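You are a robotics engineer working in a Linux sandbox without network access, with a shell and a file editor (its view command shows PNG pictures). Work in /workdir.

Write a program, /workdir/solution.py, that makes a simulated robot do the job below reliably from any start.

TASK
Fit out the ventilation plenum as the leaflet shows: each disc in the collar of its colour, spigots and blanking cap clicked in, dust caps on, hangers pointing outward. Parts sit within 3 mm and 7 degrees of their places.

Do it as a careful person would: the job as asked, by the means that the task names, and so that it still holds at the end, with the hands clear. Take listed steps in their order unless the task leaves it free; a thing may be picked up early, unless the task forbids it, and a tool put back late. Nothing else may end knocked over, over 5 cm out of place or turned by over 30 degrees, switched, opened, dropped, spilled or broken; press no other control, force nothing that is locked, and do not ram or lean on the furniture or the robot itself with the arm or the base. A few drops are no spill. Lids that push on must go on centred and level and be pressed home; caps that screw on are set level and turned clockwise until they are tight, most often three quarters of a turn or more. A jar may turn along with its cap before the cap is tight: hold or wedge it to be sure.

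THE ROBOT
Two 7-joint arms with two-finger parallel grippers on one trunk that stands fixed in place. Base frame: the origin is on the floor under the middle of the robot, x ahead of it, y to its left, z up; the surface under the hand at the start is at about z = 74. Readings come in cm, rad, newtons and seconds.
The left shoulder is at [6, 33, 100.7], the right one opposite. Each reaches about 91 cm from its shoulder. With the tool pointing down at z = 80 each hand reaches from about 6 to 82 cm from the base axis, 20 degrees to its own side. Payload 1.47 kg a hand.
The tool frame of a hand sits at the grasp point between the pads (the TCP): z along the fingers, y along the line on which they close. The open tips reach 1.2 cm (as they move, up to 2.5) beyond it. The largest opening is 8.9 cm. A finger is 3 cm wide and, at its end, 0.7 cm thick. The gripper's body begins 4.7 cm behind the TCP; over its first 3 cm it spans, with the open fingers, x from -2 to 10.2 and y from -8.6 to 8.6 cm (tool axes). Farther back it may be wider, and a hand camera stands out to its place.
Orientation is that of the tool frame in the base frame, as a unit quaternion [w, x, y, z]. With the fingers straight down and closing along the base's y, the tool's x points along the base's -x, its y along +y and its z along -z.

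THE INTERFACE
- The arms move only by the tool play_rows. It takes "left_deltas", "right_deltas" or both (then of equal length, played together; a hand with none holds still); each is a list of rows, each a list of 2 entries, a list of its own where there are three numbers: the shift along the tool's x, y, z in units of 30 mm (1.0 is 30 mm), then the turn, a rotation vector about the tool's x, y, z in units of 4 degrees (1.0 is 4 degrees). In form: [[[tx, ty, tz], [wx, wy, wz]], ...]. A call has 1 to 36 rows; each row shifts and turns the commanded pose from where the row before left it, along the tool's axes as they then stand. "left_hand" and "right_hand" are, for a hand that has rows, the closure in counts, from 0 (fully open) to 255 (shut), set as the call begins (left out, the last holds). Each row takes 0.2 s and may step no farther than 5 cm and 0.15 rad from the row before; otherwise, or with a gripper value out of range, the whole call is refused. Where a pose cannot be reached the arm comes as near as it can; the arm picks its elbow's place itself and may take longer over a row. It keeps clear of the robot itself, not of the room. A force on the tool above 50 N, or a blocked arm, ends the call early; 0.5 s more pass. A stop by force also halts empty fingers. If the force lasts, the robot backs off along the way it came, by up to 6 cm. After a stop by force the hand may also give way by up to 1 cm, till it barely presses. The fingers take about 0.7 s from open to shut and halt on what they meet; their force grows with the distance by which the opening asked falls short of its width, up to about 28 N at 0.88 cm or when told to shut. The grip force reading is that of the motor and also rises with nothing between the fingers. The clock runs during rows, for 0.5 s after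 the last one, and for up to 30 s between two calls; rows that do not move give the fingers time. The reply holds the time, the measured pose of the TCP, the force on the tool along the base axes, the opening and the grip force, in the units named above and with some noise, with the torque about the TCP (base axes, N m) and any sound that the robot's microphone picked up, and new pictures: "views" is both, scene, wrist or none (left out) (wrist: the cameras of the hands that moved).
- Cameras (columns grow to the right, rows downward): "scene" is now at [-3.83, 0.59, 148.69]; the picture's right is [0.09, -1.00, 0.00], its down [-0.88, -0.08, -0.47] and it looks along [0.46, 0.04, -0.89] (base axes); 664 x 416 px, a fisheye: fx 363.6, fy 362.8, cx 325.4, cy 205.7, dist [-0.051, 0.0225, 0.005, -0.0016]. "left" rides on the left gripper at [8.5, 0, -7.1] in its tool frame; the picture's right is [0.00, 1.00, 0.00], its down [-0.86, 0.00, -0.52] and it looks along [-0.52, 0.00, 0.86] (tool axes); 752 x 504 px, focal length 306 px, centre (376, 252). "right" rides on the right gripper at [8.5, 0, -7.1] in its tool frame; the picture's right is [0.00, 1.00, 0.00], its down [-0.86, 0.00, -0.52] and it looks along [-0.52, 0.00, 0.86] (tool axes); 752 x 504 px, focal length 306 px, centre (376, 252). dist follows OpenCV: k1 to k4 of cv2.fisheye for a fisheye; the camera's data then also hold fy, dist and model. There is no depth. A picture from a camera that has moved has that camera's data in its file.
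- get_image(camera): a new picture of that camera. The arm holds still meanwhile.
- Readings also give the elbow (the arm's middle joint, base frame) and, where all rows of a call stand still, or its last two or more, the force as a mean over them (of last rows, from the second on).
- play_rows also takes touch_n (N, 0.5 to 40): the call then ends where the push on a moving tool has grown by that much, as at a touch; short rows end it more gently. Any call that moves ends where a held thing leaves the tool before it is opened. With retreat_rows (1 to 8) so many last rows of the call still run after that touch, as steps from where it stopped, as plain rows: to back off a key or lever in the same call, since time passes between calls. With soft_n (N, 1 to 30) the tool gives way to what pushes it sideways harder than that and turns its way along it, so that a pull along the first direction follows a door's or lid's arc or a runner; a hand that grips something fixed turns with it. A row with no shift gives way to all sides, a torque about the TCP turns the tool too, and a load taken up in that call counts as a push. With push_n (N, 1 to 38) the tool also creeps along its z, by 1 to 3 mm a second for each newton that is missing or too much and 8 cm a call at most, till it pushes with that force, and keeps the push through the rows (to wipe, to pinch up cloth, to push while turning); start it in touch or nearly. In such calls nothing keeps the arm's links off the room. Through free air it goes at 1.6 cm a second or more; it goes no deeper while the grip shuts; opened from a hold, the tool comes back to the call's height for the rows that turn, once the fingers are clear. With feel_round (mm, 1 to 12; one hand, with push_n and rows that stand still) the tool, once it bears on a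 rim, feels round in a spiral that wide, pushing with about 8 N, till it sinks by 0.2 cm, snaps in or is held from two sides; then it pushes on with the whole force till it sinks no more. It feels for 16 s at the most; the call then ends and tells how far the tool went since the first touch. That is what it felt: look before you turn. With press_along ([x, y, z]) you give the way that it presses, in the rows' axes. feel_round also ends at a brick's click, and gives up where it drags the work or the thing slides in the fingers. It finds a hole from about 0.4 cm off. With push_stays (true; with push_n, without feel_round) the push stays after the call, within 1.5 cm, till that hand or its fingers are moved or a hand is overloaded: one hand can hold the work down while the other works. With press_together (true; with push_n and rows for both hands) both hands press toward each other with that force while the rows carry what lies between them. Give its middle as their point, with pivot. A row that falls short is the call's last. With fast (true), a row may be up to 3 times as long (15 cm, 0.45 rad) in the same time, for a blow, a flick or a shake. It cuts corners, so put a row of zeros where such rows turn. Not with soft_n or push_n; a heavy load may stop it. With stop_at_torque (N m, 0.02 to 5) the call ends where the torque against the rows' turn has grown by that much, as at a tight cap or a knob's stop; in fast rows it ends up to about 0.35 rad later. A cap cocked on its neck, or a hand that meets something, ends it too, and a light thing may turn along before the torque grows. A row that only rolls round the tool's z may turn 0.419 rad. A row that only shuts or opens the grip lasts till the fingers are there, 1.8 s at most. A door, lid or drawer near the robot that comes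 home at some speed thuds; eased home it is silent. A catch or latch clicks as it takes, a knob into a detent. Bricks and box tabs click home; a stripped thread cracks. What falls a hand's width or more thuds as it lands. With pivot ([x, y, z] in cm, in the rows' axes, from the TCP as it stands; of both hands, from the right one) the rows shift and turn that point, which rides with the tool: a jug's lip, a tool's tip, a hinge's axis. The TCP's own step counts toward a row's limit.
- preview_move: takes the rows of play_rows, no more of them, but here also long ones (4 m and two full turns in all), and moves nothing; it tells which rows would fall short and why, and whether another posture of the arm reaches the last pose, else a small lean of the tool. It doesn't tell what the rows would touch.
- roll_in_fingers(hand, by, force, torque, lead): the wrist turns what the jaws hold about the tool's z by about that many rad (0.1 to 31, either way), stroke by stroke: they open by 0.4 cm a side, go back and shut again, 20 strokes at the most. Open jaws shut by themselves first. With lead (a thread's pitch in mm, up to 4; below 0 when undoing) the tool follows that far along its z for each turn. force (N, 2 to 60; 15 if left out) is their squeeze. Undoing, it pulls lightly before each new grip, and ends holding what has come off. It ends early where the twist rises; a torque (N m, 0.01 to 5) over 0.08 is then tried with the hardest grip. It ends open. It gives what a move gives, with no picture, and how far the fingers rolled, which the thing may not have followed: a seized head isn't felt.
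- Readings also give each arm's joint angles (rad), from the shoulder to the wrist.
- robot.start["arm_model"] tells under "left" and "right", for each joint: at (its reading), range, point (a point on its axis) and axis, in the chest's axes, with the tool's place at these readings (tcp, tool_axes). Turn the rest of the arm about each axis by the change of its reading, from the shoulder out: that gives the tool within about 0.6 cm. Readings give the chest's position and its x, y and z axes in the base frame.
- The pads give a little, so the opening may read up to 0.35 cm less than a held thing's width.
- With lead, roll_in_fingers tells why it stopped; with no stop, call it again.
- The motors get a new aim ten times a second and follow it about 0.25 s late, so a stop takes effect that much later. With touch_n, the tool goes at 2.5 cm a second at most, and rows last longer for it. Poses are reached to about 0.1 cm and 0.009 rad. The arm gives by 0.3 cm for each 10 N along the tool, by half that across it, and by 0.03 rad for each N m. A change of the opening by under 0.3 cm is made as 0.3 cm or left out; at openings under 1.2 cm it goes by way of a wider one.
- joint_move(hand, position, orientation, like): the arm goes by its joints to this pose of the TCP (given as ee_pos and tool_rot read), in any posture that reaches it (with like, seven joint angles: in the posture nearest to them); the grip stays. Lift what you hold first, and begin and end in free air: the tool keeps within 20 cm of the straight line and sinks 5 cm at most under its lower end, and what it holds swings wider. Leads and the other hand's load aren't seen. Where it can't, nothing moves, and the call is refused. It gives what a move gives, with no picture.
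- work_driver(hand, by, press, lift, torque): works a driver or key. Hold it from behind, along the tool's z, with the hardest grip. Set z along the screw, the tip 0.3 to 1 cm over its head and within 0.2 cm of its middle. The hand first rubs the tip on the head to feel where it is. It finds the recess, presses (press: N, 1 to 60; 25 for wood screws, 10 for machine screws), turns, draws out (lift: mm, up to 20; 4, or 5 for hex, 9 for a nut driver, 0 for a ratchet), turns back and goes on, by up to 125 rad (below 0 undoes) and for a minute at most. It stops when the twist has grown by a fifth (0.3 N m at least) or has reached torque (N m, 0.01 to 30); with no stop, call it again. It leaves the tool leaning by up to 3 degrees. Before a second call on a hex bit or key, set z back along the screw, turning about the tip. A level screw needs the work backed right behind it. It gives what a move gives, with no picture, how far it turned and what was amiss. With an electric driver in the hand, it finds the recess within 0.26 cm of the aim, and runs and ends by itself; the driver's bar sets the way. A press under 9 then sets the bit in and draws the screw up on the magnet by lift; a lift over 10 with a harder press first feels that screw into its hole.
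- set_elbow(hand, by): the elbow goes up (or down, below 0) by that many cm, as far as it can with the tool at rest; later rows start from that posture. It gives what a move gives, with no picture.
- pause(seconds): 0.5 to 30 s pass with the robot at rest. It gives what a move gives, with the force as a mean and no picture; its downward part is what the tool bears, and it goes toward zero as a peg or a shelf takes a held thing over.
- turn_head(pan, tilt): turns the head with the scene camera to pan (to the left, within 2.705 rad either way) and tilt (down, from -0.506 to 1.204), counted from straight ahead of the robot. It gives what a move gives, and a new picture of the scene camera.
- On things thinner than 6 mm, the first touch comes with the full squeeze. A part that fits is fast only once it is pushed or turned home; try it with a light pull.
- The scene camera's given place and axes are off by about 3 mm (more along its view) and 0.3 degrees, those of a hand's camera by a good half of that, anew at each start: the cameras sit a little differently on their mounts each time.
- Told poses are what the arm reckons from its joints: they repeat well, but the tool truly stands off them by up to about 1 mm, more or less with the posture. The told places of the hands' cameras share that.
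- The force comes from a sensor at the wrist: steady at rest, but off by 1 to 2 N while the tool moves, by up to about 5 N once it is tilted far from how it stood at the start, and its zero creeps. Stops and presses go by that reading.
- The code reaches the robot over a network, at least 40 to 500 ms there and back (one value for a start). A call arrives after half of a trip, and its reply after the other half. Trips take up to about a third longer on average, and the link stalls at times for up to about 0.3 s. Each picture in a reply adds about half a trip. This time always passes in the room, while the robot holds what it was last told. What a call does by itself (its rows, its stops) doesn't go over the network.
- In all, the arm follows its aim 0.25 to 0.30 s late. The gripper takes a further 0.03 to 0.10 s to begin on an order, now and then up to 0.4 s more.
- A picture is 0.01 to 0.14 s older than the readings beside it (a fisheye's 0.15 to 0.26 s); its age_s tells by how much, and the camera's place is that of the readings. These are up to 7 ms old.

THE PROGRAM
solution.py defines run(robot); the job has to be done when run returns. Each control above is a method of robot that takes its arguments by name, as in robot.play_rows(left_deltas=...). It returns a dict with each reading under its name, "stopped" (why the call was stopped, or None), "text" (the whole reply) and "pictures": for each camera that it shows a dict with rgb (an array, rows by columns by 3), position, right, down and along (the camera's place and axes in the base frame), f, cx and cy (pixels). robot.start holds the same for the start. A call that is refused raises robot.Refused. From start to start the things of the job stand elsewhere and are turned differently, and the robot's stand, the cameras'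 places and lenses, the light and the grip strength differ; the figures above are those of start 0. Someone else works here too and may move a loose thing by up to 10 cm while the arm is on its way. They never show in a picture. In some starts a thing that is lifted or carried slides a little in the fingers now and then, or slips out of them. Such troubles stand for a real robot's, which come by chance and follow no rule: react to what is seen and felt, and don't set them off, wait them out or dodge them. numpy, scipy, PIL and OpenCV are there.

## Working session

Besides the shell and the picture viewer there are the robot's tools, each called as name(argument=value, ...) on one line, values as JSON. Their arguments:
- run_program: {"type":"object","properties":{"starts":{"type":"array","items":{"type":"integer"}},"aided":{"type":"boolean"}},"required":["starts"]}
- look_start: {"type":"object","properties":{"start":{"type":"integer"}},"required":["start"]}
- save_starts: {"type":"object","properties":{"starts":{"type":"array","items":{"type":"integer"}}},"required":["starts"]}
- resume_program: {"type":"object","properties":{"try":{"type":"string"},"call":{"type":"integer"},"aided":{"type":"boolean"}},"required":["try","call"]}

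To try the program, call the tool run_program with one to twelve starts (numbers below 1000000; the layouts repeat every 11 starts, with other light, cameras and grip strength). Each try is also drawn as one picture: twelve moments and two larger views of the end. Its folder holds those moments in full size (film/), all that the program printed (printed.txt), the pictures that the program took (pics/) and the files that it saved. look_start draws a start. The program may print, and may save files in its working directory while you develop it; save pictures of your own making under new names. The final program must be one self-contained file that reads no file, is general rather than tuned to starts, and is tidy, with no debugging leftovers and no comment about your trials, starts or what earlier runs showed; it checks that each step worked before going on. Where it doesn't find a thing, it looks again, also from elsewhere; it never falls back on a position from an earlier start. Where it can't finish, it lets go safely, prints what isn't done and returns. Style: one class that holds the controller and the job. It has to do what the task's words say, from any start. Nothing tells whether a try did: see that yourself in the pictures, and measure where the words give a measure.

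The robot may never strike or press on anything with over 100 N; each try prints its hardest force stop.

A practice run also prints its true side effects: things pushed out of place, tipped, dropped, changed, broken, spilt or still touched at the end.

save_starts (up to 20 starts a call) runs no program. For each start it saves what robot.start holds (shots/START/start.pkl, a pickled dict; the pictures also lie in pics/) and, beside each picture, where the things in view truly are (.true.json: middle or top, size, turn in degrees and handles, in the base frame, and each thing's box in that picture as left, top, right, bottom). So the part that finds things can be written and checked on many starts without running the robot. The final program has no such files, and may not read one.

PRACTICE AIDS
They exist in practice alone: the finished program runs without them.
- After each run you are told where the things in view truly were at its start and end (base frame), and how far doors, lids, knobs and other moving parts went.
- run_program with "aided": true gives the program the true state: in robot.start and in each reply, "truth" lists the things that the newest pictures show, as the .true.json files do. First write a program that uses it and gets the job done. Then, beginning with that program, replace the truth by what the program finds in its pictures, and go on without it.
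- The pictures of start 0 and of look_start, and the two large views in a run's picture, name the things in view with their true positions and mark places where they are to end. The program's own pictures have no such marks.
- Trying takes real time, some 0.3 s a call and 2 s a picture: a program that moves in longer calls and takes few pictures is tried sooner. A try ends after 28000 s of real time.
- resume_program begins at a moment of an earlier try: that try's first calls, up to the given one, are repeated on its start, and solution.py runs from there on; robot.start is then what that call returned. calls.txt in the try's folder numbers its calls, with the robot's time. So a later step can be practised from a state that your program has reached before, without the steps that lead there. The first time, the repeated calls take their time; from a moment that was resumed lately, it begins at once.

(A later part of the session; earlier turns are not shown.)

```bash
cd /workdir && sed -n 140,400p src/50_job.py
```

```text
                      like=postures(self.arms[self.hand], goal[None])[0][0].tolist())

    def use(self, hand):
        """Make a hand the working one."""
        if hand != self.hand or abs(self.reading("joint angles")[2]) > 0.7:
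            self.park()
        self.hand = hand

    # ------------------------------------------------------------ looking

    def things(self):
        return self.fixtures + self.parts + [seat.part for seat in self.seats if seat.part]

    def besides(self, part):
        return [thing for thing in self.things() if thing is not part]

    def view_from(self, picture, hand):
        view = develop(picture, hand, self.tool(hand), self.reading("grip_width", hand), self.mounts[hand])
        if hand in self.bench_levels:
            sort_colours(view, self.bench_levels[hand])
        return view

    def look(self):
        return self.view_from(self.call("get_image", camera=self.hand)["pictures"][self.hand], self.hand)

    def look_at(self, point, turn=0, distance=44):
        """Views of a point, one or none, from above and facing the shoulder, or turned so far from that."""
        arm = self.arms[self.hand]
        inward = arm.points[0] - point
        heading = pose(point) @ spin("z", math.degrees(math.atan2(inward[1], inward[0])) + turn)
        back = DOWN @ pose(-CAMERA) @ spin("y", -CAMERA_SLANT) @ pose(-distance * UP) @ spin("y", CAMERA_SLANT)
        tools = self.raised([heading @ spin("y", CAMERA_SLANT - slant) @ back
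                             for slant in (16, 28, 5, 40, -5, -15, -25)], FULL_OPENING)
        reachable = tools[np.isfinite(self.reach_costs(self.hand, tools))]
        if not len(reachable):
            return []
        self.travel(reachable[0], FULL_OPENING)
        return [self.look()]

    def views_around(self, point):
        """Views of a point from three sides, other ones each time."""
        turn = next(self.viewpoints)
        return [view for aside in (-70, 0, 70) for view in self.look_at(point, turn + aside, 36)]

    def find_workplace(self):
        """Find the plenum, set the cameras right by it, and map the bench with all that is on it."""
        views = [self.view_from(self.robot.start["pictures"][hand], hand) for hand in SIDES]
        self.hand = "right"
        self.park()
        for turn in (0, 60, -60):
            for hand, side in SIDES.items():
                self.use(hand)
                views += [view for x in (70, 50, 28) for view in self.look_at((x, 12 * side, BENCH_HEIGHT), turn)]
                self.bench_levels[hand] = bench_level([view for view in views if view.hand == hand])
            for view in views:
                sort_colours(view, self.bench_levels[view.hand])
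            T = find_plenum(views)
            if T is not None:
                break
        else:
            raise RuntimeError("the plenum is not in sight")
        for hand in reversed(SIDES):
            self.use(hand)
            views += self.look_at(apply(T, (0, 0, LID)), 80 * SIDES[hand], 34)
            views += [view for x in (12, -16) for view in self.look_at(apply(T, (x, 42 * SIDES[hand], 0)))]
        T, self.mounts = calibrate(views, T, self.mounts)
        self.plenum, self.bench = Record(body=PLENUM, pose=T), find_bench(views, T)
        leaflet = find_leaflet(views, self.bench, self.plenum)
        self.fixtures = [self.plenum] + ([] if leaflet is None else [Record(body=LEAFLET_ROOM, pose=leaflet)])
        self.fixtures += [Record(body=RACK, pose=rack) for rack, support in find_things(
            views, RACK_KIND, "wood", grown(self.bench, -3), T[2, 3], self.fixtures)[:1] if support > 0.25]
        self.list_seats(collar_colours(views, T))
        self.take_stock(views, self.bench)
        if len(self.parts) < len(self.seats):
            self.take_stock(self.views_of_bench(), self.bench)

    def list_seats(self, colours):
        def add(name, colour, place, heading):
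            T = self.plenum.pose @ pose((*place, KINDS[name].seat)) @ spin("z", heading)
            self.seats.append(Record(name=name, colour=colour, pose=T, part=None))
        for side in SIDES.values():
            add("hanger", "grey", (0, 13.85 * side), 90 * side)
        for place, colour in zip(COLLARS, colours):
            stack = {"disc": colour, "spigot": "grey", "dust cap": "red"}
            for name, shade in ({"blanking cap": "black"} if colour == "black" else stack).items():
                add(name, shade, place, 90)

    def empty_seats(self, name, colour=None):
        return [seat for seat in self.seats if not seat.part and seat.name == name and colour in (None, seat.colour)]

    def missing(self, name, colour):
        """How many parts of a sort are still needed beyond those that are known."""
        known = sum((part.name, part.colour) == (name, colour) for part in self.parts)
        return len(self.empty_seats(name, colour)) - known

    def admit(self, views, name, colour, found, least):
        """Count the best of what was found among the loose parts, as far as such parts are missing."""
        for T, support in sorted(found, key=lambda item: -item[1]):
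            part = new_part(name, colour, T)
            apart = all(np.linalg.norm(middle_of(other) - middle_of(part)) > 3 for other in self.parts)
            if apart and support > least and self.missing(name, colour):
                if askew(part.kind, T) > TUMBLED:
                    part.views = clearest(views, middle_of(part), self.things(), 3)
                self.parts.append(part)

    def in_seats(self, views, name, colour):
        """Fitted poses and their support for parts that have fallen into an open seat."""
        others = self.things()
        for seat in self.empty_seats(name):
            part = new_part(name, colour, seat.pose)
            T = best_match(views, part.body, seat.pose, seat.pose, grid([0], [0], span(90, 10)),
                           grid([0], [0], np.arange(0, part.kind.entry + 0.5, 0.2)), others)
            part.pose, support = fit(views, part.body, T, (0.3, 0.3, 0.3, 3, 3, 3), others)
            if support > SIGHTED and coloured(views, part, others) > 0.5:
                yield part.pose, support

    def take_stock(self, views, area, stale=False, fallen=None):
        """Find the missing parts in an area, the grey ones last, as they are the hardest to tell.

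        Those known in its stale share are found anew. The kind that may have fallen is sought lying in any way.
        """
        self.parts = [part for part in self.parts if not lookup(area & stale, cells_of(middle_of(part)))]
        area, level = area & grown(self.bench, -1), self.plenum.pose[2, 3]
        for name in ("disc", "dust cap", "spigot", "blanking cap", "hanger"):
            for colour in (colour for colour in KINDS[name].bodies if self.missing(name, colour)):
                search = (views, KINDS[name], colour, area, level, self.things())
                found = find_things(*search)
                if name == fallen:
                    found += [*find_fallen(*search, perched=False), *self.in_seats(views, name, colour)]
                self.admit(views, name, colour, found, SIGHTED if colour == "grey" else 0.3)
                if name == fallen and self.missing(name, colour):
                    self.admit(views, name, colour, find_fallen(*search, perched=True), CERTAIN)

    def look_around(self, name):
        """Take stock around the place in doubt, where a part of this kind may have fallen."""
        point, self.doubt = np.r_[self.doubt[:2], BENCH_HEIGHT], None
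        if point[1] * SIDES[self.hand] < -15:
            self.use("left" if point[1] > 0 else "right")
        views = self.views_around(point)
        if len(views) > 1:
            self.take_stock(views, around(point, 26), around(point, 16), name)

    def views_of_bench(self):
        """Views of the whole bench, other ones each time."""
        views, turn = [], 2 * next(self.viewpoints)
        for hand in sorted(SIDES, key=lambda hand: hand != self.hand):
            self.use(hand)
            for x, y in ((-18, 14), (14, 14), (14, 42), (-18, 42)):
                views += self.look_at(apply(self.plenum.pose, (x, y * SIDES[hand], 0)), turn * SIDES[hand], 40)
        return views

    # ------------------------------------------------------------ planning

    def reach_costs(self, hand, tools):
        """How awkward each tool pose is for a hand; infinite where it is out of reach or near the parked arm."""
        points = apply(tools, [(0, 0, 0), (5, 0, -7), (0, 0, -14), (0, 0, -28)]) * (1, -SIDES[hand], 1)
        across, offsets = points[:, 0, 1], points - PARKED
        apart = np.hypot(offsets[..., 0].clip(min=0), offsets[..., 1]).min(1)
        crossing = (across - 10).clip(min=0) / 12 + (25 - apart).clip(min=0) / 8
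        return strain(self.arms[hand], tools) + np.where((across < 30) & (apart > 17), crossing, np.inf)

    def site(self, T, part=None, seat=None, things=None):
        """A pose for a part, with height maps of what stands around it; walls may stand beyond the bench."""
        ground = np.where(grown(self.bench, 4), self.plenum.pose[2, 3], 200).astype(np.float32)
        ground[:, :self.bench.any(0).argmax()] = BENCH_HEIGHT
        heights = height_map(things or self.besides(part), ground, T)
        return Record(pose=T, part=part, seat=seat, maps=[widened(heights, margin) for margin, _ in MARGINS], costs={})

    def efforts(self, site, hand, grip):
        """The cost of each of a grip's tool poses at a site; infinite where the hand has no room or no reach."""
        tools = (site.pose @ grip.tools).reshape(-1, 4, 4)
        if id(grip) not in site.costs:
            costs, points = np.where(tools[:, 2, 2] < -0.2, 0, np.inf), hand_points(grip.width, grip.opening)
            for heights, (_, cost) in zip(site.maps, MARGINS):
                left = np.isfinite(costs)
                costs[left] += np.where(headroom(heights, tools[left], points) < 0.12, cost, 0)
            for tool in self.tried:
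                costs += 3 * (np.linalg.norm(tools - tool, axis=(1, 2)) < 1.5)
            site.costs[id(grip)] = costs
        if (hand, id(grip)) not in site.costs:
            costs = site.costs[id(grip)].copy()
            for height in (0, 8):
                left = np.isfinite(costs)
                if left.any():
                    costs[left] += self.reach_costs(hand, lifted(tools[left], height)) / 2
            site.costs[hand, id(grip)] = costs.reshape(grip.tools.shape[:2])
        return site.costs[hand, id(grip)]

    def route(self, source, target, grips, hands=SIDES):
        """The easiest hand and grasp for taking a part from one site to another."""
        best = Record(cost=np.inf)
        for hand, grip in itertools.product(hands, grips):
            turning = np.linalg.norm((source.pose @ grip.tools - self.tool(hand))[..., :3, :3], axis=(2, 3))
            taking = self.efforts(source, hand, grip) + 0.3 * turning
            if np.isinf(taking).all():
                continue
            leaving = self.efforts(target, hand, grip)
            costs = taking.min(1) + leaving.min(1) + grip.costs + 0.4 * (hand != self.hand)
            choice = costs.argmin()
            if costs[choice] < best.cost:
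                taken, left = (grip.tools[choice, each[choice].argmin()] for each in (taking, leaving))
                best = Record(cost=costs[choice], hand=hand, grip=grip, grasp=taken, source=source, target=target,
                              goal=target.pose @ left @ inverse(taken))
        return best

    def room_at(self, points, things):
        """How far each point lies from the nearest of some things and from the bench's edge."""
        free = self.bench & (height_map(things, np.float32(0)) == 0)
        return CELL * lookup(cv2.distanceTransform(free.astype(np.uint8), cv2.DIST_L2, 3), cells_of(points))

    def free_spots(self):
        """Places with room for a part, the handiest for both hands first."""
        spots = grid(np.arange(28, 70), np.arange(-45, 46), [self.plenum.pose[2, 3]])
        room = self.room_at(spots, self.things())
        merit = 3 * room.clip(max=9) - np.hypot(spots[:, 0] - 44, spots[:, 1] / 1.5)
        spots = spots[room > 5.5][np.argsort(-merit[room > 5.5])]
        while len(spots):
            yield spots[0]
            spots = spots[np.linalg.norm(spots - spots[0], axis=1) > 6]

    def detour(self, source, targets):
        """The easiest way to set a part down on the bench so that a hand can take it on to one of the targets."""
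        kind, best = source.part.kind, Record(cost=np.inf)
        maps = self.site(np.eye(4), source.part).maps
        for tried, spot in enumerate(self.free_spots()):
            if tried >= (3 if best.cost < np.inf else 10):
                break
            for rest in kind.lays:
                stop = Record(pose=pose(spot) @ rest, seat=None, maps=maps, costs={})
                onward = min(self.route(stop, target, kind.grips[:1]).cost for target in targets)
                if onward < best.cost:
                    plan = self.route(source, stop, kind.grips)
                    plan.cost += onward
                    best = easiest([best, plan])
        return best

    def righting(self, source):
        """The easiest way to take a part that has tumbled and let it go, low over the bench, more nearly upright."""
        part, best = source.part, Record(cost=np.inf)
        maps = [heights + 1.2 for heights in source.maps]
        for spot, hand, grip in itertools.product(list(self.free_spots())[:8], SIDES, part.kind.grips[1:]):
            taking, tools = self.efforts(source, hand, grip) + grip.costs[:, None], pose(spot) @ RELEASES
            if np.isinf(taking).all():
                continue
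            tools[:, 2, 3] += 0.2 - headroom(maps[-1], tools, hand_points(grip.width, grip.opening))
            leaving = self.reach_costs(hand, tools) + self.reach_costs(hand, lifted(tools, 8))
            tools, leaving = tools[np.isfinite(leaving)], leaving[np.isfinite(leaving)] / 2
            for choice in np.flatnonzero(np.isfinite(taking).any(1)):
                held = grip.tools[choice, taking[choice].argmin()]
                goals = tools @ inverse(held)
                goals[:, 2, 3] -= headroom(source.maps[0], goals, part.body.corners[::2]).clip(max=0)
                falls = apply(goals, [part.body.middle])[:, 0, 2] - spot[2]
                costs = 6 + taking[choice].min() + leaving + (askew(part.kind, goals) / 20) ** 2 + (falls / 2) ** 2
                if costs.min(initial=np.inf) < best.cost:
                    goal = goals[costs.argmin()]
                    best = Record(cost=costs.min(), hand=hand, grip=grip, grasp=held, source=source, goal=goal,
                                  target=Record(pose=goal, seat=None, maps=maps, costs={}))
        return best

    def way_out(self, source):
        """The easiest drag that takes a part to where the fingers have room for it."""
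```

```bash
cd /workdir && python3 sm.py runs/019_start* | cut -c1-330; grep -n "out of reach\|pop\|stopped" runs/019_start*/log.txt | grep -v "touch\|at a touch" | cut -c1-330 | head -40
```

```text
== runs/019_start11

32 r grey hanger c19.8 (65,-18) VIA L41 s.70 s.66 E[1,0,0]y0.4t71.3/71 look_around(hanger)
49 l grey hanger c13.2 (58,-0) VIA L11 s.68 s.64 E[1,-2,0]y-0.1t71.3/71 !! pick: RuntimeError('the fingers missed the part') look_around(hanger)
63 l grey hanger c5.2 (58,-6) VIA L11 s.81 s.81 E[0,-2,0]y-0.6t71.3/71
72 l grey hanger c0.9 (40,-18)  L34 s.68 s.54 E[1,0,-1]y0.8t67.2/71 s.44 H[0,1,1]y0.0t0.6/4 s.82 FEEL[-0.14, 0.2, -3.61] s.52 E[0,-1,1]y0.0t0.0/2
89 r grey hanger c21.5 (47,-44) VIA L62 s.60 E[-2,-2,1]y-50.2t91.1/90 look_around(hanger)
106 r grey hanger c1.6 (35,-8)  L39 s.67 s.47 E[-1,0,0]y0.4t67.8/71 prior[-0.1,3.1,-1.2] s.49 H[0,0,-1]y0.2t0.6/1 s.88 s.51 E[0,2,1]y0.0t0.0/2
119 l purple disc c20.5 (68,53) VIA L30 s.72 s.64 E[0,1,0]y-0.2 look_around(disc)
137 l blue disc c21.2 (24,16) VIA L30 s.68 s.67 E[1,0,0]y0.3 look_around(disc)
155 r orange disc c0.5 (58,-28)  L0 s.74 s.73 E[1,1,0]y-0.6 s.50 H[-1,1,1]y-0.3t0.4/0 s.88 s.65 E[0,0,1]y0.0
169 l yellow disc c1.1 (58,15)  L10 s.81 s.81 E[0,1,1]y0.2 s.50 H[0,0,1]y0.2t0.5/1 s.87 s.71 E[0,1,1]y0.0
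183 l green disc c2.5 (41,-5)  L20 s.78 s.75 E[1,0,0]y0.2 s.51 H[0,0,0]y0.0t0.3/1 s.82 s.77 E[-1,1,1]y1.0
196 l blue disc c3.5 (29,23)  L10 s.80 s.81 E[0,0,1]y-0.3 s.33 H[-1,0,1]y-0.3t0.3/0 s.82 s.70 E[-1,0,1]y-1.0
210 l purple disc c26.0 (36,39) VIA L25 s.71 E[0,0,1]y13.9t134.7/137 look_around(disc)
227 l purple disc c0.2 (41,-10)  L0 s.77 s.76 E[0,2,0]y0.2 s.49 H[0,1,1]y0.2t0.2/1 s.82 s.75 E[0,0,1]y0.0
240 l black blanking cap c20.4 (47,46) VIA L30 s.61 s.54 E[0,1,0]y-0.5 look_around(blanking cap)
256 l black blanking cap c13.3 (34,35) VIA L71 s.67 E[0,1,1]y4.3t121.3/121 !! set_down: RuntimeError('the arm falls short') look_around(blanking cap)
276 l black blanking cap c14.7 (34,35) VIA L41 s.69 !! locate: RuntimeError('the part is not where it was') !! pick: RuntimeError('the part is not where it was') look_around(blanking cap)
285 l black blanking cap c15.8 (34,35) VIA L72 s.66 E[1,1,2]y84.4t121.4/121 look_around(blanking cap)
301 l black blanking cap c0.6 (43,-9)  L10 s.62 s.63 E[0,1,0]y-1.2 s.34 H[0,1,1]y0.4t0.1/0 s.85 P! s.65 E[0,1,1]y0.0
314 l grey spigot c15.4 (65,41) VIA L70 s.75 s.75 E[0,0,0] look_around(spigot)
330 r grey spigot c19.0 (37,-32) VIA L40 s.81 s.82 !! set_down: RuntimeError('the arm falls short')
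344 l grey spigot c0.7 (59,27)  L0 s.70 s.67 E[0,1,1] s.70 H[0,0,1]t0.4/1 s.79 P! s.66 E[0,1,1]
358 l grey spigot c0.6 (48,35)  L0 s.77 s.74 E[-1,0,1] s.63 H[0,0,0]t0.3/0 s.84 P! s.72 E[1,1,1]
371 r grey spigot c0.9 (37,-32)  L0 s.73 s.70 s.76 s.83 P! s.70
385 r grey spigot c0.5 (34,-20)  L0 s.73 s.72 s.72 s.77 P! s.75
398 l grey spigot c5.3 (31,35) VIA L44 s.75 E[1,0,0]t93.5/94
408 l grey spigot c0.9 (41,-10)  L0 s.74 s.75 E[1,1,1] s.76 H[-1,0,1]t0.1/0 s.79 P! s.74 E[1,1,1]
422 r red dust cap c18.4 (28,4) VIA L30 s.71 s.71 E[0,0,1]y-0.1 look_around(dust cap)
439 l red dust cap c17.7 (48,61) VIA L30 s.72 s.74 E[-1,0,1]y0.7 look_around(dust cap)
456 r red dust cap c18.4 (47,-29) VIA L30 s.76 s.54 E[-2,1,-1]y0.4t2.8/0 !! pick: RuntimeError('there is no room for the fingers') look_around(dust cap)
466 l red dust cap c0.6 (32,-7)  L0 s.77 s.76 E[0,0,1]y0.5 s.58 H[0,1,1]y0.1t0.1/0 s.81 s.78 E[-1,1,0]y0.0
481 r red dust cap c0.6 (47,-29)  L0 s.77 s.76 E[0,1,1]y0.1 s.71 H[0,0,1]y-0.2t0.3/0 s.83 s.72 E[0,1,0]y0.0
496 l red dust cap c1.2 (32,51)  L0 s.79 s.78 E[1,1,1]y-0.2 s.42 H[0,1,1]y-0.1t0.2/1 s.78 s.80 E[-1,1,0]y0.0
511 r red dust cap c18.3 (62,-25) VIA L21 s.74 E[1,0,-1]y2.8t142.7/144 look_around(dust cap)
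528 r red dust cap c1.2 (45,-30)  L0 s.77 s.77 E[-1,1,1]y-0.4 s.72 H[0,0,0]y-0.2t0.2/0 s.82 s.76 E[0,0,0]y0.0
542 l red dust cap c29.7 (53,36) VIA L17 s.74 E[-1,0,1]y2.8t141.7/144 look_around(dust cap)
559 r red dust cap c14.7 (29,-6) VIA L41 s.76 E[-1,1,0]y-2.8t143.0/144 look_around(dust cap)
576 r red dust cap c3.6 (50,-29)  L0 s.80 s.78 E[0,1,1]y-0.6 !! line_up: RuntimeError('the part left the fingers') !! insert: RuntimeError('the part left the fingers') look_around(dust cap)
606 r red dust cap c33.6 (27,-37) VIA L18 s.68 E[0,0,0]y2.6t142.6/144 look_around(dust cap)
623 r red dust cap c14.8 (41,-24) VIA L41 s.75 E[0,0,-1]y-3.9t141.9/144 look_around(dust cap)
641 r red dust cap c3.7 (44,-35)  L10 s.78 s.77 E[-1,1,1]y0.1 s.67 H[0,0,0]y0.4t0.1/0 s.81 s.75 E[0,1,0]y0.0
== runs/019_start15

31 r grey hanger c19.5 (35,-27) VIA L41 s.73 s.58 E[-1,-2,-1]y-0.6t70.5/71 look_around(hanger)
48 r grey hanger c11.8 (70,-32) VIA L26 s.63 s.61 E[1,-4,-1]y-0.5t71.3/71 look_around(hanger)
64 drag(drag(8.5 right (51.22,-39.77,74.16 y131 t71.3) -> (54.83,-35.77,74.16 y151 t71.3))) s.59 s.56 E[1,-3,-1]y-0.0t71.3/71 look_around(hanger)
77 drag(drag(12.1 right (53.46,-47.14,74.05 y85 t90.8) -> (63.46,-47.14,74.05 y85 t90.8))) s.62 E[-3,-3,1]y5.2t91.0/90 look_around(hanger)
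90 r grey hanger c3.9 (55,-36) VIA L4 s.81 s.77 E[2,-2,-1]y0.1t71.3/71
99 r grey hanger c0.8 (69,-14)  L34 s.68 s.56 E[-1,0,-2]y1.2t67.4/71 !! line_up: RuntimeError('the part left the fingers') !! insert: RuntimeError('the part left the fingers') look_around(hanger)
112 r grey hanger c3.4 (68,-16) VIA L11 s.81 s.81 E[-3,0,-1]y0.5t71.3/71
121 r grey hanger c1.1 (46,-23)  L34 s.69 s.63 E[-1,2,-1]y0.2t71.3/71 !! line_up: RuntimeError('the part left the fingers') !! insert: RuntimeError('the part left the fingers') look_around(hanger)
134 r grey hanger c1.9 (44,-24)  L34 s.70 s.62 E[-2,1,-1]y-1.0t68.3/71 !! pick: RuntimeError('the fingers missed the part') look_around(hanger)
147 r grey hanger c4.2 (47,-25)  L15 s.66 s.58 E[-1,-1,0]y-0.8t69.2/71 s.69 H[0,-1,0]y-0.0t1.1/2 s.65 s.40 E[-1,1,0]y-0.0t0.0/2
160 r grey hanger c30.1 (63,-47) VIA L29 s.63 !! locate: RuntimeError('the part is not where it was') !! pick: RuntimeError('the part is not where it was') look_around(hanger)
169 r grey hanger c33.2 (63,-47) VIA L36 s.61 E[-2,-5,3]y-15.6t96.7/90 look_around(hanger)
187 r grey hanger c3.5 (32,-26)  L37 s.77 s.73 E[-2,0,-1]y-0.1t71.3/71 s.54 H[0,-2,-2]y-0.1t0.4/3 s.69 s.74 E[0,-2,0]y-0.0
201 r orange disc c22.9 (65,11) VIA L20 s.70 s.67 E[0,-2,0]y0.2 look_around(disc)
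217 l purple disc c21.9 (71,40) VIA L30 s.72 s.66 E[0,-1,0]y0.4 look_around(disc)
234 drag(drag(18.0 right (42.28,-9.94,76.06 y48 t135.7) -> (34.28,-17.94,76.06 y48 t135.7))) s.75 E[0,-1,0]y4.5t135.3/137 look_around(disc)
248 r purple disc c26.5 (39,-12) VIA L13 s.77 E[0,-1,0]y-8.1t135.4/137 look_around(disc)
264 r purple disc c0.2 (69,-19)  L0 s.78 s.79 E[-1,-1,0]y-0.5 s.50 H[0,-1,0]y0.2t0.1/0 s.88 s.73 E[-1,-1,0]y-0.0
277 l green disc c0.5 (33,-9)  L0 s.80 s.79 E[0,-1,0]y-0.2 s.41 H[0,0,0]y0.1t0.2/0 s.81 s.72 E[-1,-2,0]y-0.0
292 l blue disc c0.1 (64,20)  L0 s.80 s.81 E[0,-1,0]y-0.2 s.49 H[0,0,0]y-0.1t0.5/1 s.81 s.74 E[-1,0,0]y-1.0
305 l yellow disc c0.3 (56,29)  L0 s.78 s.80 E[0,-1,0]y0.5 s.48 H[-1,1,-3]y-0.0t0.5/1 s.84 s.73 E[-1,0,0]y-0.0
319 r orange disc c15.2 (55,-43) VIA L35 s.61 !! locate: RuntimeError('the part is not where it was') !! pick: RuntimeError('the part is not where it was') look_around(disc)
329 r orange disc c14.4 (55,-43) VIA L65 s.67 E[-1,-1,2]y-12.7t135.0/136 look_around(disc)
345 r orange disc c0.4 (39,-26)  L0 s.76 s.77 E[-1,-1,0]y-0.3 s.47 H[-1,-1,0]y0.2t0.1/0 s.86 s.70 E[-1,-1,0]y-0.0
358 l black blanking cap c19.9 (35,57) VIA L20 s.69 s.52 E[0,-4,-1]y-1.7t2.8/0 look_around(blanking cap)
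376 l black blanking cap c12.4 (61,30) VIA L72 s.69 E[0,0,0]y-2.2t123.3/124 look_around(blanking cap)
392 l black blanking cap c0.6 (36,-10)  L0 s.69 s.67 E[-2,-1,0]y1.5 s.63 H[0,0,-1]y0.1t0.2/0 s.82 P! s.68 E[0,-1,0]y-0.0
405 l grey spigot c15.5 (34,44) VIA L40 s.80 s.80 E[0,-1,0] look_around(spigot)
422 l grey spigot c20.0 (45,39) VIA L60 s.79 s.79 E[0,-2,0] look_around(spigot)
438 l grey spigot c0.2 (64,-2)  L0 s.70 s.66 s.78 s.79 P! s.72
452 r grey spigot c0.6 (44,-39)  L0 s.72 s.70 s.73 s.85 P! s.66
466 l grey spigot c1.1 (31,18)  L0 s.73 s.70 E[0,-1,0] s.68 H[-1,0,0]t0.3/1 s.75 P! s.72 E[0,0,0]
480 l grey spigot c5.3 (61,28) VIA L55 s.72 E[0,-1,0]t93.5/94
490 r grey spigot c1.6 (34,-16)  L0 s.72 s.71 E[0,-1,0] s.77 H[0,-1,-1]t0.2/0 s.82 P! s.67 E[0,-1,0]
504 l grey spigot c8.2 (42,-7) VIA L35 s.74 E[-1,-1,0]t93.4/94 <<and): the arm was blocked (forearm on something outside); the commanded pose is now the measured one>> !! set_down: RuntimeError('something lies where the part was to go') look_around(spigot)
523 r grey spigot c9.4 (42,-7) VIA L28 s.73 E[0,-2,0]t93.6/94 !! set_down: RuntimeError('the part left the fingers') look_around(spigot)
539 r grey spigot c1.1 (46,-27)  L0 s.74 s.70 E[-1,-1,0] s.73 H[0,-1,-1]t0.7/1 s.74 P! s.66 E[0,-1,0]
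552 l red dust cap c17.7 (30,7) VIA L30 s.72 s.67 E[-1,1,0]y0.3 look_around(dust cap)
569 l red dust cap c19.6 (49,49) VIA L30 s.69 s.68 E[-2,-1,0]y0.3 look_around(dust cap)
585 r red dust cap c17.8 (44,-16) VIA L30 s.74 s.69 E[-1,1,0]y-0.1 look_around(dust cap)
602 drag(drag(17.4 left (34.77,11.98,77.17 y55 t119.1) -> (32.77,9.98,77.17 y55 t119.1))) s.65 E[-1,-1,0]y-2.7t119.6/121 look_around(dust cap)
616 r red dust cap c1.0 (35,-33)  L0 s.77 s.76 s.63 s.86 s.72
630 l red dust cap c2.0 (41,29)  L10 s.77 s.76 s.66 s.74 s.74
645 r red dust cap c21.4 (49,-32) VIA L16 s.75 look_around(dust cap)
662 l red dust cap c0.8 (36,-13)  L0 s.77 s.77 s.72 s.79 s.78
676 l red dust cap c24.1 (33,9) VIA L68 s.68 look_around(dust cap)
694 l red dust cap c0.7 (35,-12)  L0 s.78 s.77 E[-1,0,0]y0.8 prior[0.2,0.1,5.0] s.54 H[0,-1,4]y-0.1t0.1/1 s.80 s.74 E[-1,-1,-1]y-0.0
710 l red dust cap c25.5 (54,36) VIA L40 s.74 E[0,-1,0]y-71.6t179.1/180 look_around(dust cap)
729 l red dust cap c0.9 (33,-12)  L0 s.77 s.77 E[0,-1,0]y0.1 s.69 H[0,0,-1]y0.1t0.3/0 s.86 s.74 E[-1,0,-1]y-0.0
== runs/019_start18

31 l grey hanger c33.7 (63,-0) VIA L11 s.79 s.73 E[2,0,-1]y0.5t71.3/71 look_around(hanger)
47 l grey hanger c14.4 (35,-21) VIA L11 s.76 s.72 E[-2,-3,-1]y0.1t71.3/71 !! pick: RuntimeError('the fingers missed the part') look_around(hanger)
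62 drag(drag(8.1 left (42.57,26.26,74.12 y-160 t71.3) -> (44.57,28.26,74.12 y-160 t71.3))) s.63 s.62 E[2,1,-1]y0.9t71.3/71 look_around(hanger)
76 l grey hanger c5.5 (45,28) VIA L4 s.84 s.79 E[2,2,-1]y-0.0t71.3/71
85 r grey hanger c1.8 (57,-6)  L34 s.61 s.64 E[-2,1,-1]y-0.1t71.3/71 prior[-0.1,-0.8,-3.8] s.50 H[-1,-1,-4]y0.3t0.9/1 s.40 s.42 E[0,2,0]y0.0t0.0/2
99 l grey hanger c8.7 (39,-23) VIA L4 s.68 s.61 E[-2,0,-1]y-0.3t71.3/71
110 l grey hanger c1.8 (48,22)  L34 s.63 s.61 E[0,-2,-1]y-0.2t71.3/71 prior[-0.3,0.2,-3.3] s.54 H[0,0,-3]y-0.0t0.2/0 s.83 s.60 E[0,-1,0]y0.0
123 l purple disc c19.3 (39,55) VIA L30 s.68 s.66 E[0,1,-1]y0.5 look_around(disc)
139 l yellow disc c21.1 (60,16) VIA L30 s.67 s.66 E[0,0,0]y0.6 look_around(disc)
156 r green disc c0.6 (63,-35)  L0 s.80 s.80 E[0,1,-1]y-0.1 s.31 H[0,-1,0]y0.0t0.3/0 s.81 s.70 E[0,-1,0]y0.0
171 r orange disc c0.9 (28,-20)  L10 s.72 s.74 E[-1,0,-1]y0.2 s.27 H[0,-1,-1]y0.0t0.2/0 s.84 s.70 E[0,0,0]y-1.0
184 l blue disc c1.6 (27,26)  L10 s.77 s.73 E[-1,1,-1]y0.2 s.40 H[-1,0,0]y0.2t0.3/0 s.77 s.75 E[0,2,0]y0.0
198 l yellow disc c2.9 (31,19)  L0 s.80 s.80 E[-1,1,-1]y-0.2 s.50 H[-1,1,-3]y-0.1t0.5/1 s.85 s.74 E[-1,1,0]y0.0
212 l purple disc c19.0 (49,37) VIA L36 s.67 E[-1,1,-1]y-0.6t135.5/137 look_around(disc)
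228 l purple disc c1.1 (29,24)  L10 s.75 s.71 E[0,2,-1]y-0.1 s.40 H[0,1,0]y0.7t0.4/1 s.84 s.76 E[-2,1,0]y0.0
241 l black blanking cap c20.3 (26,51) VIA L30 s.61 s.60 E[-2,1,-1]y1.8 look_around(blanking cap)
258 l black blanking cap c14.4 (47,26) VIA L42 s.70 !! locate: RuntimeError('the part is not where it was') !! pick: RuntimeError('the part is not where it was') look_around(blanking cap)
268 l black blanking cap c14.4 (47,26) VIA L63 s.65 E[0,1,2]y-0.7t122.8/124 look_around(blanking cap)
286 r black blanking cap c0.5 (62,-17)  L0 s.67 s.65 E[-1,-1,-1]y-4.0 s.41 H[1,-1,0]y0.1t0.3/0 s.82 P! s.67 E[0,1,0]y0.0
301 l grey spigot c16.1 (52,56) VIA L70 s.80 s.74 E[-2,1,-1] look_around(spigot)
318 r grey spigot c18.1 (42,-38) VIA L40 s.78 s.78 look_around(spigot)
336 r grey spigot c0.5 (69,-24)  L0 s.62 s.63 s.61 s.80 P! s.64
349 r grey spigot c0.6 (29,10)  L10 s.66 s.59 E[-1,0,0] s.48 H[-1,-1,-1]t0.2/0 s.77 P! s.73 E[-1,1,0]
362 l grey spigot c0.9 (60,33)  L10 s.72 s.71 E[-1,0,0] s.62 H[0,0,-1]t0.5/0 s.78 P! s.69 E[0,1,0]
376 l grey spigot c3.5 (44,30) VIA L44 s.74 E[0,1,0]t94.1/94
385 l grey spigot c0.5 (59,-10)  L0 s.72 s.71 E[-1,0,0] s.73 H[0,1,0]t0.4/0 s.81 P! s.74 E[-1,1,0]
399 r grey spigot c3.8 (33,-11) VIA L64 s.67
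409 l grey spigot c0.6 (59,1)  L0 s.73 s.70 s.62 s.81 P! s.73
424 r red dust cap c19.2 (44,-30) VIA L30 s.67 s.59 E[-2,-2,-1]y0.7t3.6/0 !! set_down: RuntimeError('the part left the fingers') look_around(dust cap)
438 r red dust cap c21.7 (31,-30) VIA L30 s.71 s.72 E[-2,2,0]y0.6 look_around(dust cap)
454 l red dust cap c17.7 (37,35) VIA L30 s.76 s.68 E[-3,0,0]y0.3 !! set_down: RuntimeError('the part left the fingers') look_around(dust cap)
468 drag(drag(16.6 left (55.42,2.28,77.06 y107 t117.0) -> (57.42,4.28,77.06 y107 t117.0))) s.60 look_around(dust cap)
481 l red dust cap c0.6 (27,-10)  L10 s.77 s.77 s.71 s.74 s.78
495 l red dust cap c0.7 (28,-0)  L10 s.79 s.77 s.52 s.76 s.75
510 r red dust cap c19.4 (36,-26) VIA L21 s.69 look_around(dust cap)
527 r red dust cap c0.5 (65,-20)  L0 s.76 s.76 s.58 s.87 s.67
542 l red dust cap c23.0 (54,31) VIA L69 s.69 look_around(dust cap)
559 l red dust cap c0.5 (46,34)  L0 s.76 s.78 E[-1,0,0]y-1.6 s.62 H[-1,1,-1]y0.0t0.1/0 s.82 s.78 E[-1,1,-1]y0.0
572 l red dust cap c22.9 (61,0) VIA L15 s.72 E[-1,0,-1]y-2.1t142.3/144 look_around(dust cap)
588 l red dust cap c10.7 (52,27) VIA L18 s.71 E[-1,0,-3]y-1.5t66.2/66 look_around(dust cap)
604 l red dust cap c1.7 (36,29)  L0 s.75 s.76 E[-1,2,0]y1.2 s.73 H[0,1,-1]y0.2t0.3/1 s.85 s.76 E[0,2,-1]y0.0
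runs/019_start11/log.txt:619: 264  559.0   . play left=[36] > l [36.92 19.9  93.97] F[0.4, 0.2, -0.2] w6.01 q[ 0.2 -0.6 -0.4  3.   1.6  1.  -1.1] e[ -6.  37. 128.] left hand out of reach, approached as far as the arm can: row 19 (row 19: the arm would meet the robot's body; short by 2.1 cm and 0.192 rad)
runs/019_start11/log.txt:791: 337  728.2   . play right=[24] > r [29.75  5.4  89.94] F[-1.4, 0.3, 0.7] w5.61 q[ 0.9  0.4  0.6  2.  -1.   1.6  2. ] e[ 13. -19. 126.] right hand out of reach, approached as far as the arm can: row 17 (row 17: the arm would meet the other arm; short by 2.5 cm and 0.122 rad)
runs/019_start11/log.txt:793: 339  731.5   . play right=[11] > r [29.99  7.59 89.59] F[-1.5, 0.4, 0.8] w5.61 q[ 1.   0.4  0.6  2.1 -1.2  1.5  2.1] e[ 12. -19. 126.] right hand out of reach, approached as far as the arm can: row 6 (row 6: the arm would meet the other arm; short by 2.7 cm and 0.07 rad)
runs/019_start11/log.txt:1016: 419  881.5    . play left=[6] push_n=36 > l [38.74 22.55 85.49] F[0.6, -0.1, 0.8] w5.52 heard: snap | stopped in row 4 (left hand): the force on the tool passed its limit at 50 N (the readings are from after the stop); the commanded pose is now the mea
runs/019_start11/log.txt:1420: 582 1248.0    . play right=[25] > r [45.49 -9.25 92.69] F[-0.5, 0.4, 0.3] w0.0 q[ 0.6  0.  -0.1  2.1 -0.   1.   0.5] e[ 11. -30. 130.] stopped in row 12 (right hand): the held thing left the tool; the commanded pose is now the measured one
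runs/019_start15/log.txt:207: 105  245.1    . play right=[16] > r [ 68.69 -22.3   86.7 ] F[-0.2, 0.1, -0.2] w0.0 q[-0.3  0.7  0.5  1.5  0.3  1.  -1.7] e[ 28. -38. 120.] stopped in row 5 (right hand): the held thing left the tool; the commanded pose is now the measured one
runs/019_start15/log.txt:263: 127  294.1    . play right=[17] > r [ 45.98 -31.03  86.2 ] F[-0.3, -0.2, -0.6] w0.0 q[-0.5  0.   0.3  2.4  0.7  1.  -2.2] e[ 12. -35. 130.] stopped in row 5 (right hand): the held thing left the tool; the commanded pose is now the measured one
runs/019_start15/log.txt:1271: 532 1130.9   . play right=[5] > r [ 46.6  -29.75  81.71] F[-0.4, -0.1, 1.0] w1.44 q[-0.8  1.   0.7  1.6  0.1  1.7 -2.4] e[ 27. -50. 113.] stopped in row 5 (right hand): the held thing left the tool; the commanded pose is now the measured one
runs/019_start15/log.txt:1658: 687 1494.4    . play left=[5] > l [ 36.04 -11.35  88.98] F[0.1, -0.3, 0.0] w7.28 q[-2.1 -1.2  2.6  0.4  0.6  2.3  0.1] e[ 24.  10. 106.] left hand out of reach, approached as far as the arm can: row 5 (row 5: the arm is stretched; short by 2.8 cm and 0.0 rad)
runs/019_start15/log.txt:1736: 719 1562.7    . play left=[5] > l [ 31.46 -12.26  84.28] F[1.7, 0.3, 1.2] w7.2 q[ 1.1  0.7  0.4  1.8 -1.3  1.7  2.6] e[ 14.  12. 120.] left hand out of reach, approached as far as the arm can: row 4 (row 4: the arm would meet the other arm; short by 1.8 cm and 0.0 rad)
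runs/019_start15/log.txt:1739: 720 1563.6   . play left=[4] > l [ 31.47 -12.28  84.26] F[1.5, 0.0, 1.3] w7.2 q[ 1.1  0.7  0.4  1.8 -1.3  1.7  2.6] e[ 14.  12. 120.] left hand out of reach, approached as far as the arm can: row 1 (row 1: the arm would meet the other arm; short by 2.1 cm and 0.0 rad)
runs/019_start15/log.txt:1740: 721 1564.9   . play left=[18] left_hand=0 > l [ 31.47 -12.28  84.25] F[1.5, 0.0, 1.4] w8.88 q[ 1.1  0.7  0.4  1.8 -1.3  1.7  2.6] e[ 14.  12. 120.] left hand out of reach, approached as far as the arm can: row 1 (row 1: the arm would meet the other arm; short by 2.1 cm and 0.0 rad)
runs/019_start18/log.txt:1055: 431  903.3   . play right=[22] > r [ 48.04 -23.48  88.63] F[0.2, -0.5, -0.3] w0.0 q[ 0.1  0.3  0.2  1.9 -0.1  1.3 -1.5] e[ 18. -31. 128.] heard: thud | stopped in row 10 (right hand): the held thing left the tool; the commanded pose is now the measured one
runs/019_start18/log.txt:1119: 461  978.6   . play left=[27] > l [52.   26.96 81.47] F[-0.2, 1.7, 0.6] w1.87 q[-0.6  0.9  0.4  1.5  0.5  1.6 -2.5] e[ 29.  45. 115.] stopped in row 27 (left hand): the held thing left the tool; the commanded pose is now the measured one
```

```bash
cd /workdir && grep -n "forearm" runs/0*/log.txt | cut -c1-400; n=$(grep -n "forearm" runs/019_start15/log.txt | head -1 | cut -d: -f1); sed -n "$((n-22)),$((n+14))p" runs/019_start15/log.txt | cut -c1-300; grep fixtures runs/019_start15/log.txt
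```

```text
runs/016_start4/log.txt:112:  77  176.8 . play left=[3] > l [64.21 33.13 91.53] F[3.6, -2.1, -7.5] w1.25 q[ 0.2  0.9 -0.3  2.2  0.1 -1.6  0.2] e[ 32.  28. 115.] the left forearm leant on something, up to 58 N | stopped in row 3 (left hand): the arm was blocked (forearm on something outside); the commanded pose is now the measured one
runs/016_start4/log.txt:228: 146  322.9 . play left=[3] > l [60.03 28.02 98.63] F[0.7, 0.1, 1.3] w0.81 q[-0.8  1.3  1.   2.4 -0.6 -1.7 -1. ] e[ 29.  51. 106.] the left forearm leant on something, up to 31 N | stopped in row 3 (left hand): the arm was blocked; the commanded pose is now the measured one
runs/018_start4/log.txt:1951: 785 1962.5   . play right=[3] > r [ 32.45 -11.31  87.71] F[-0.5, 8.9, -3.5] w6.47 q[ 0.4 -0.4  0.5  2.7 -0.3  0.7 -1.6] e[ -2. -34. 130.] right hand out of reach, approached as far as the arm can: row 1 (row 1: the arm would meet the other arm; short by 2.1 cm and 0.0 rad) | the left forearm leant on something, up to 7 N
runs/019_start15/log.txt:1230: 511 1082.1   . play left=[22] > l [ 46.83 -27.86  82.61] F[-0.5, -0.3, 1.2] w5.53 q[ 0.2  1.3  1.   1.2  0.1  0.7 -1.6] e[ 34.  24. 105.] the left forearm leant on something, up to 10 N
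runs/019_start15/log.txt:1231: 512 1083.9   . play left=[13] touch_n=4 > l [ 47.32 -28.25  82.81] F[-0.2, -0.3, 1.1] w5.53 the left forearm leant on something, up to 59 N | stopped in row 7 (left hand): the arm was blocked (forearm on something outside); the commanded pose is now the measured one
runs/019_start15/log.txt:1234: 513 1088.5   . play left=[20] > l [ 39.6  -10.08  82.27] F[0.7, 0.0, 0.7] w5.53 q[ 0.7  0.6  0.5  1.8 -1.   1.2 -0.5] e[ 19.  18. 123.] the left forearm leant on something, up to 5 N
 504 1064.4   . get_ camera=right > r [43.75 17.53 93.06] F[-0.3, 0.3, -0.3] w6.88 
 504 1064.4   sits(grey spigot (43.72,17.42,81.86 y30 t0.0), [1])
 504 1064.4    fit (43.72,17.42,81.86 y30 t0.0) -> (43.74,17.44,81.97 y30 t0.3) sup 0.67
 504 1064.4   = sits: True cpu 0.0
 504 1064.4   TRUE err [ 0.02 -0.08 -0.04] yaw 4.0 tilt 0.0/0 col 0.70
 504 1064.4  plan([1])
 504 1064.4   detour(rec, [1])
 504 1064.4   = detour: plan(8.2 left grey spigot (42.42,-6.99,77.13 y86 t93.3) -> (46.00,-29.00,73.96 y-135 t0.0) VIA w5.6 lean 35) cpu 0.4
 504 1064.4  = plan: plan(8.2 left grey spigot (42.42,-6.99,77.13 y86 t93.3) -> (46.00,-29.00,73.96 y-135 t0.0) VIA w5.6 lean 35) cpu 0.4
 504 1064.4  pick(plan(8.2 left grey spigot (42.42,-6.99,77.13 y86 t93.3) -> (46.00,-29.00,73.96 y-135 t0.0) VIA w5.6 lean 35))
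 504 1064.4   park()
 505 1067.9    . play right=[11] > r [ 30.99 -37.95 111.14] F[-0.1, 0.3, 0.0] w6.88 q[-0.2 -0.7 -0.   2.2 -0.   1.6 -0.2] e[-10. -31. 126.] 
 506 1070.9   . play left=[12] left_hand=54 > l [ 37.57 -11.44  87.53] F[0.4, 0.1, 1.1] w6.99 q[ 0.7  0.5  0.6  1.8 -0.9  1.3 -0.5] e[ 18.  19. 124.] 
 506 1070.9   locate(grey spigot (42.42,-6.99,77.13 y86 t93.3))
 507 1070.9    . get_ camera=left > l [ 37.57 -11.44  87.53] F[0.4, 0.1, 1.1] w6.99 
 507 1070.9    fit (42.42,-6.99,77.13 y86 t93.3) -> (42.41,-6.97,77.14 y91 t93.4) sup 0.74
 507 1070.9   TRUE err [-0.06 -0.08 -0.02] yaw -4.8 tilt 93.4/94
 508 1072.7   . play left=[4] > l [ 39.48 -10.1   83.25] F[0.5, -0.2, 1.4] w6.99 q[ 0.7  0.6  0.5  1.8 -1.   1.2 -0.5] e[ 20.  19. 123.] 
 509 1075.5   . play left=[11] touch_n=6 > l [ 39.51 -10.21  78.33] F[0.7, 0.0, 1.0] w6.99 
 510 1077.0   . play left=[1] left_hand=254 > l [ 39.55 -10.18  78.36] F[0.3, -0.1, 1.2] w5.53 
 510 1077.0  = pick: (46.00,-29.00,73.96 y-135 t0.0) cpu 0.4
 510 1077.0  set_down((46.00,-29.00,73.96 y-135 t0.0))
 511 1082.1   . play left=[22] > l [ 46.83 -27.86  82.61] F[-0.5, -0.3, 1.2] w5.53 q[ 0.2  1.3  1.   1.2  0.1  0.7 -1.6] e[ 34.  24. 105.] the left forearm leant on something, up to 10 N
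 512 1083.9   . play left=[13] touch_n=4 > l [ 47.32 -28.25  82.81] F[-0.2, -0.3, 1.1] w5.53 the left forearm leant on something, up to 59 N | stopped in row 7 (left hand): the arm was blocked (forearm on something outside); the commanded pose is now the measured one
 512 1083.9  !! set_down: RuntimeError('something lies where the part was to go')
 512 1083.9  set_down((42.41,-6.97,77.14 y91 t93.4))
 513 1088.5   . play left=[20] > l [ 39.6  -10.08  82.27] F[0.7, 0.0, 0.7] w5.53 q[ 0.7  0.6  0.5  1.8 -1.   1.2 -0.5] e[ 19.  18. 123.] the left forearm leant on something, up to 5 N
 514 1091.3   . play left=[11] touch_n=4 > l [ 39.47 -10.22  78.33] F[0.2, -0.1, 1.1] w5.53 stopped in row 11 (left hand): the force on the tool changed by as much as was asked; the commanded pose now lies on the row's line, as far along as t
 514 1091.3   let_go((42.41,-6.97,77.14 y91 t93.4), 4)
 515 1092.3    . play left=[1] left_hand=54 > l [ 39.47 -10.11  78.35] F[0.3, -0.1, 0.9] w7.05 
 516 1094.1    . play left=[5] > l [ 37.47 -11.38  91.63] F[0.7, -0.1, 0.9] w7.05 q[ 0.8  0.4  0.5  1.7 -0.8  1.3 -0.6] e[ 16.  20. 126.] 
 516 1094.1   = let_go: grey spigot (42.41,-6.97,77.14 y91 t93.4) cpu 0.0
 516 1094.1  look_around(spigot)
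 517 1095.2   . play left=[2] > l [ 37.49 -11.33  97.21] F[0.1, -0.3, 0.7] w7.05 q[ 0.8  0.4  0.5  1.7 -0.8  1.4 -0.7] e[ 15.  21. 126.] 
 518 1097.2   . play left=[7] left_hand=0 > l [ 40.99 -12.74  99.6 ] F[-0.3, -0.9, 0.6] w8.88 q[ 0.4  0.2  0.6  1.8  0.   0.9 -0.6] e[ 15.  27. 129.] 
 519 1097.2   . get_ camera=left > l [ 40.99 -12.74  99.6 ] F[-0.3, -0.9, 0.6] w8.88 
 520 1099.1   . play left=[6] left_hand=0 > l [ 44.25 -10.01  99.5 ] F[0.0, -0.7, 0.8] w8.88 q[ 0.6  0.2  0.4  1.8 -0.3  1.   0.8] e[ 14.  26. 129.] 
  31   39.0 fixtures (47.51,8.94,73.96 y-0 t0.0) (72.81,9.32,74.00 y6 t0.0) (56.18,-17.60,73.98 y-0 t0.0)
```

```bash
cd /workdir && sed -n 1000,1025p runs/019_start11/log.txt | cut -c1-400; grep -n "" runs/019_start11/calls.txt | sed -n 415,423p | cut -c1-300; cat runs/019_start11/printed.txt | tail -20; python3 u17.py | tail -30
```

```text
 414  870.6  = pick: (38.76,22.57,81.96 y135 t0.0) cpu 0.2
 414  870.6  insert(grey spigot (38.76,22.57,81.96 y90 t0.0), (38.76,22.57,81.96 y135 t0.0))
 414  870.6   line_up((38.76,22.57,81.96 y135 t0.0), 10)
 415  875.9    . play left=[23] > l [38.94 22.57 91.62] F[0.5, -0.2, -0.9] w5.52 q[-0.4 -0.5  0.7  2.5  0.4  1.   0.8] e[ -1.  26. 129.] 
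 416  875.9    . get_ camera=left > l [38.94 22.57 91.62] F[0.5, -0.2, -0.9] w5.52 
 416  875.9    prior SLIDE err [-0.08 -0.05  0.1 ] yaw 1.9 tilt 0.3/0
 416  875.9    measure_held(rec, 10)
 416  875.9     fit (38.92,22.57,87.80 y135 t0.3) -> (38.94,22.59,87.78 y135 t0.1) sup 0.76
 416  875.9    in_hand [ 0.   -0.01  3.84] TRUE err [-0.06 -0.01  0.08] yaw 1.8 tilt 0.1/0
 416  875.9    fit (42.56,14.09,74.06 y0 t0.0) -> (42.56,14.12,74.06 y0 t0.0) sup 0.79
 416  875.9   = line_up: (38.75,22.58,85.80 y45 t179.8) cpu 0.2
 416  875.9   enter((38.75,22.58,85.80 y45 t179.8))
 417  877.7    . play left=[4] > l [38.73 22.58 89.03] F[0.5, 0.5, -1.1] w5.52 q[-0.4 -0.4  0.7  2.6  0.4  0.9  0.8] e[ -0.  26. 129.] 
 418  880.1    . play left=[8] touch_n=4 > l [38.7  22.55 85.87] F[0.1, -1.3, -0.4] w5.52 stopped in row 8 (left hand): the force on the tool changed by as much as was asked; the commanded pose now lies on the row's line, as far along as th
 418  880.1   = enter: True cpu 0.0
 418  880.1   press_home()
 419  881.5    . play left=[6] push_n=36 > l [38.74 22.55 85.49] F[0.6, -0.1, 0.8] w5.52 heard: snap | stopped in row 4 (left hand): the force on the tool passed its limit at 50 N (the readings are from after the stop); the commanded pose is now the mea
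 419  881.5   = press_home: True cpu 0.0
 419  881.5   let_go((38.76,22.57,81.96 y135 t0.0))
 420  882.6    . play left=[1] left_hand=57 > l [38.73 22.55 85.49] F[0.4, 0.1, -0.5] w6.93 
 421  883.8    . play left=[3] > l [38.84 22.57 95.47] F[0.4, 0.3, -1.1] w6.93 q[-0.4 -0.5  0.6  2.5  0.3  1.1  0.8] e[ -3.  26. 128.] 
 421  883.8   = let_go: grey spigot (38.76,22.57,81.96 y135 t0.0) cpu 0.0
 422  883.8   . get_ camera=left > l [38.84 22.57 95.47] F[0.4, 0.3, -1.1] w6.93 
 422  883.8   sits(grey spigot (38.76,22.57,81.96 y135 t0.0), [1])
 422  883.8    fit (38.76,22.57,81.96 y135 t0.0) -> (38.72,22.56,81.99 y135 t0.2) sup 0.74
 422  883.8   = sits: True cpu 0.0
415:415 875.9 s play_rows
416:416 876.0 s get_image
417:417 877.7 s play_rows
418:418 880.1 s play_rows
419:419 881.5 s play_rows
420:420 882.6 s play_rows
421:421 883.8 s play_rows
422:422 883.9 s get_image
423:423 889.6 s play_rows
chaos setback the fingers missed the part
blanking cap: the arm falls short
blanking cap: the part is not where it was
chaos setback the arm falls short
chaos setback there is no room for the fingers
dust cap: the part left the fingers
The plenum is fitted out.
t 1398.1 calls 656 cpu 252 MB 158
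    007_start5 286 t0.72*/0.1 t0.7*/0.1 F-0.12*/0.18 t-0.12/0.16 P-0.11/0.09
    007_start5 329 t0.87*/0.05 t-0.03/0.1 P-0.03/0.1
    009_start1 302 t0.63*/0.06 t0.48*/0.12 P-0.37/0.14
    009_start1 330 t0.57*/0.07 t0.39*/0.08 P-0.25/0.09
    009_start1 345 t0.56*/0.1 t0.62*/0.09 P-0.3/0.13
    009_start1 361 t0.68*/0.07 t0.65*/0.08 P-0.19/0.07
    009_start10 305 t0.79*/0.09 t0.84*/0.1 F-0.12*/0.11 t-0.12/0.12 P-0.12/0.12
    009_start2 360 t0.76*/0.06 t-0.13/0.05 P-0.14/0.06
    009_start2 388 t0.73*/0.02 t-0.16/0.02 P-0.17/0.03
    009_start3 291 t0.64*/0.05 t-0.18/0.08 P-0.18/0.09
    009_start3 319 t0.73*/0.07 t-0.07/0.04 P-0.08/0.03
    009_start3 334 t0.67*/0.06 t0.68*/0.05 P-0.23/0.06
    009_start3 348 t0.41*/0.08 t0.39*/0.05 P0.26/0.08
    009_start6 267 t0.72*/0.07 t-0.09/0.02 P-0.09/0.02
    009_start6 295 t0.75*/0.13 t-0.04/0.08 P-0.06/0.09
    009_start9 328 t0.91*/0.02 t0.74*/0.05 F-0.09*/0.14 t-0.09/0.13 P-0.09/0.1
    009_start9 344 t0.83*/0.01 t-0.12/0.07 P-0.12/0.08
    009_start9 358 t0.83*/0.09 t0.73*/0.07 F-0.13*/0.16 t-0.14/0.15 P-0.14/0.13
    009_start9 375 t0.78*/0.01 t0.7*/0.09 F-0.14*/0.17 t-0.14/0.16 P-0.13/0.08
    015_start0 276 t1.01*/0.04 t1.03*/0.03 F0.07*/0.18 t0.06*/0.13 P0.06/0.14
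    015_start2 307 t0.78*/0.05 t0.78*/0.03 F0.79/0.3pop t0.8*/0.27
    015_start2 328 t0.71*/0.05 t0.7*/0.03 P0.58/0.09
    017_start7 283 t0.47*/0.08 t0.47*/0.07 P0.4/0.11
    018_start3 642 t0.88*/0.0 t0.07*/0.02 P0.06/0.02
    018_start3 691 t0.9*/0.04 t0.86*/0.01 F0.13/0.38pop t0.13*/0.33 P0.08/0.18
    019_start11 474 t0.87*/0.02 P0.04/0.03 P0.04/0.04
    019_start11 504 t0.94*/0.03 P0.1/0.04 P0.09/0.05
    019_start11 535 t0.78*/0.02 P-0.02/0.02 P-0.02/0.02
    019_start15 638 t0.85*/0.05 P-0.06/0.07 P-0.06/0.07
    019_start15 703 t0.44*/0.1 P0.44/0.12 P0.42/0.11
```

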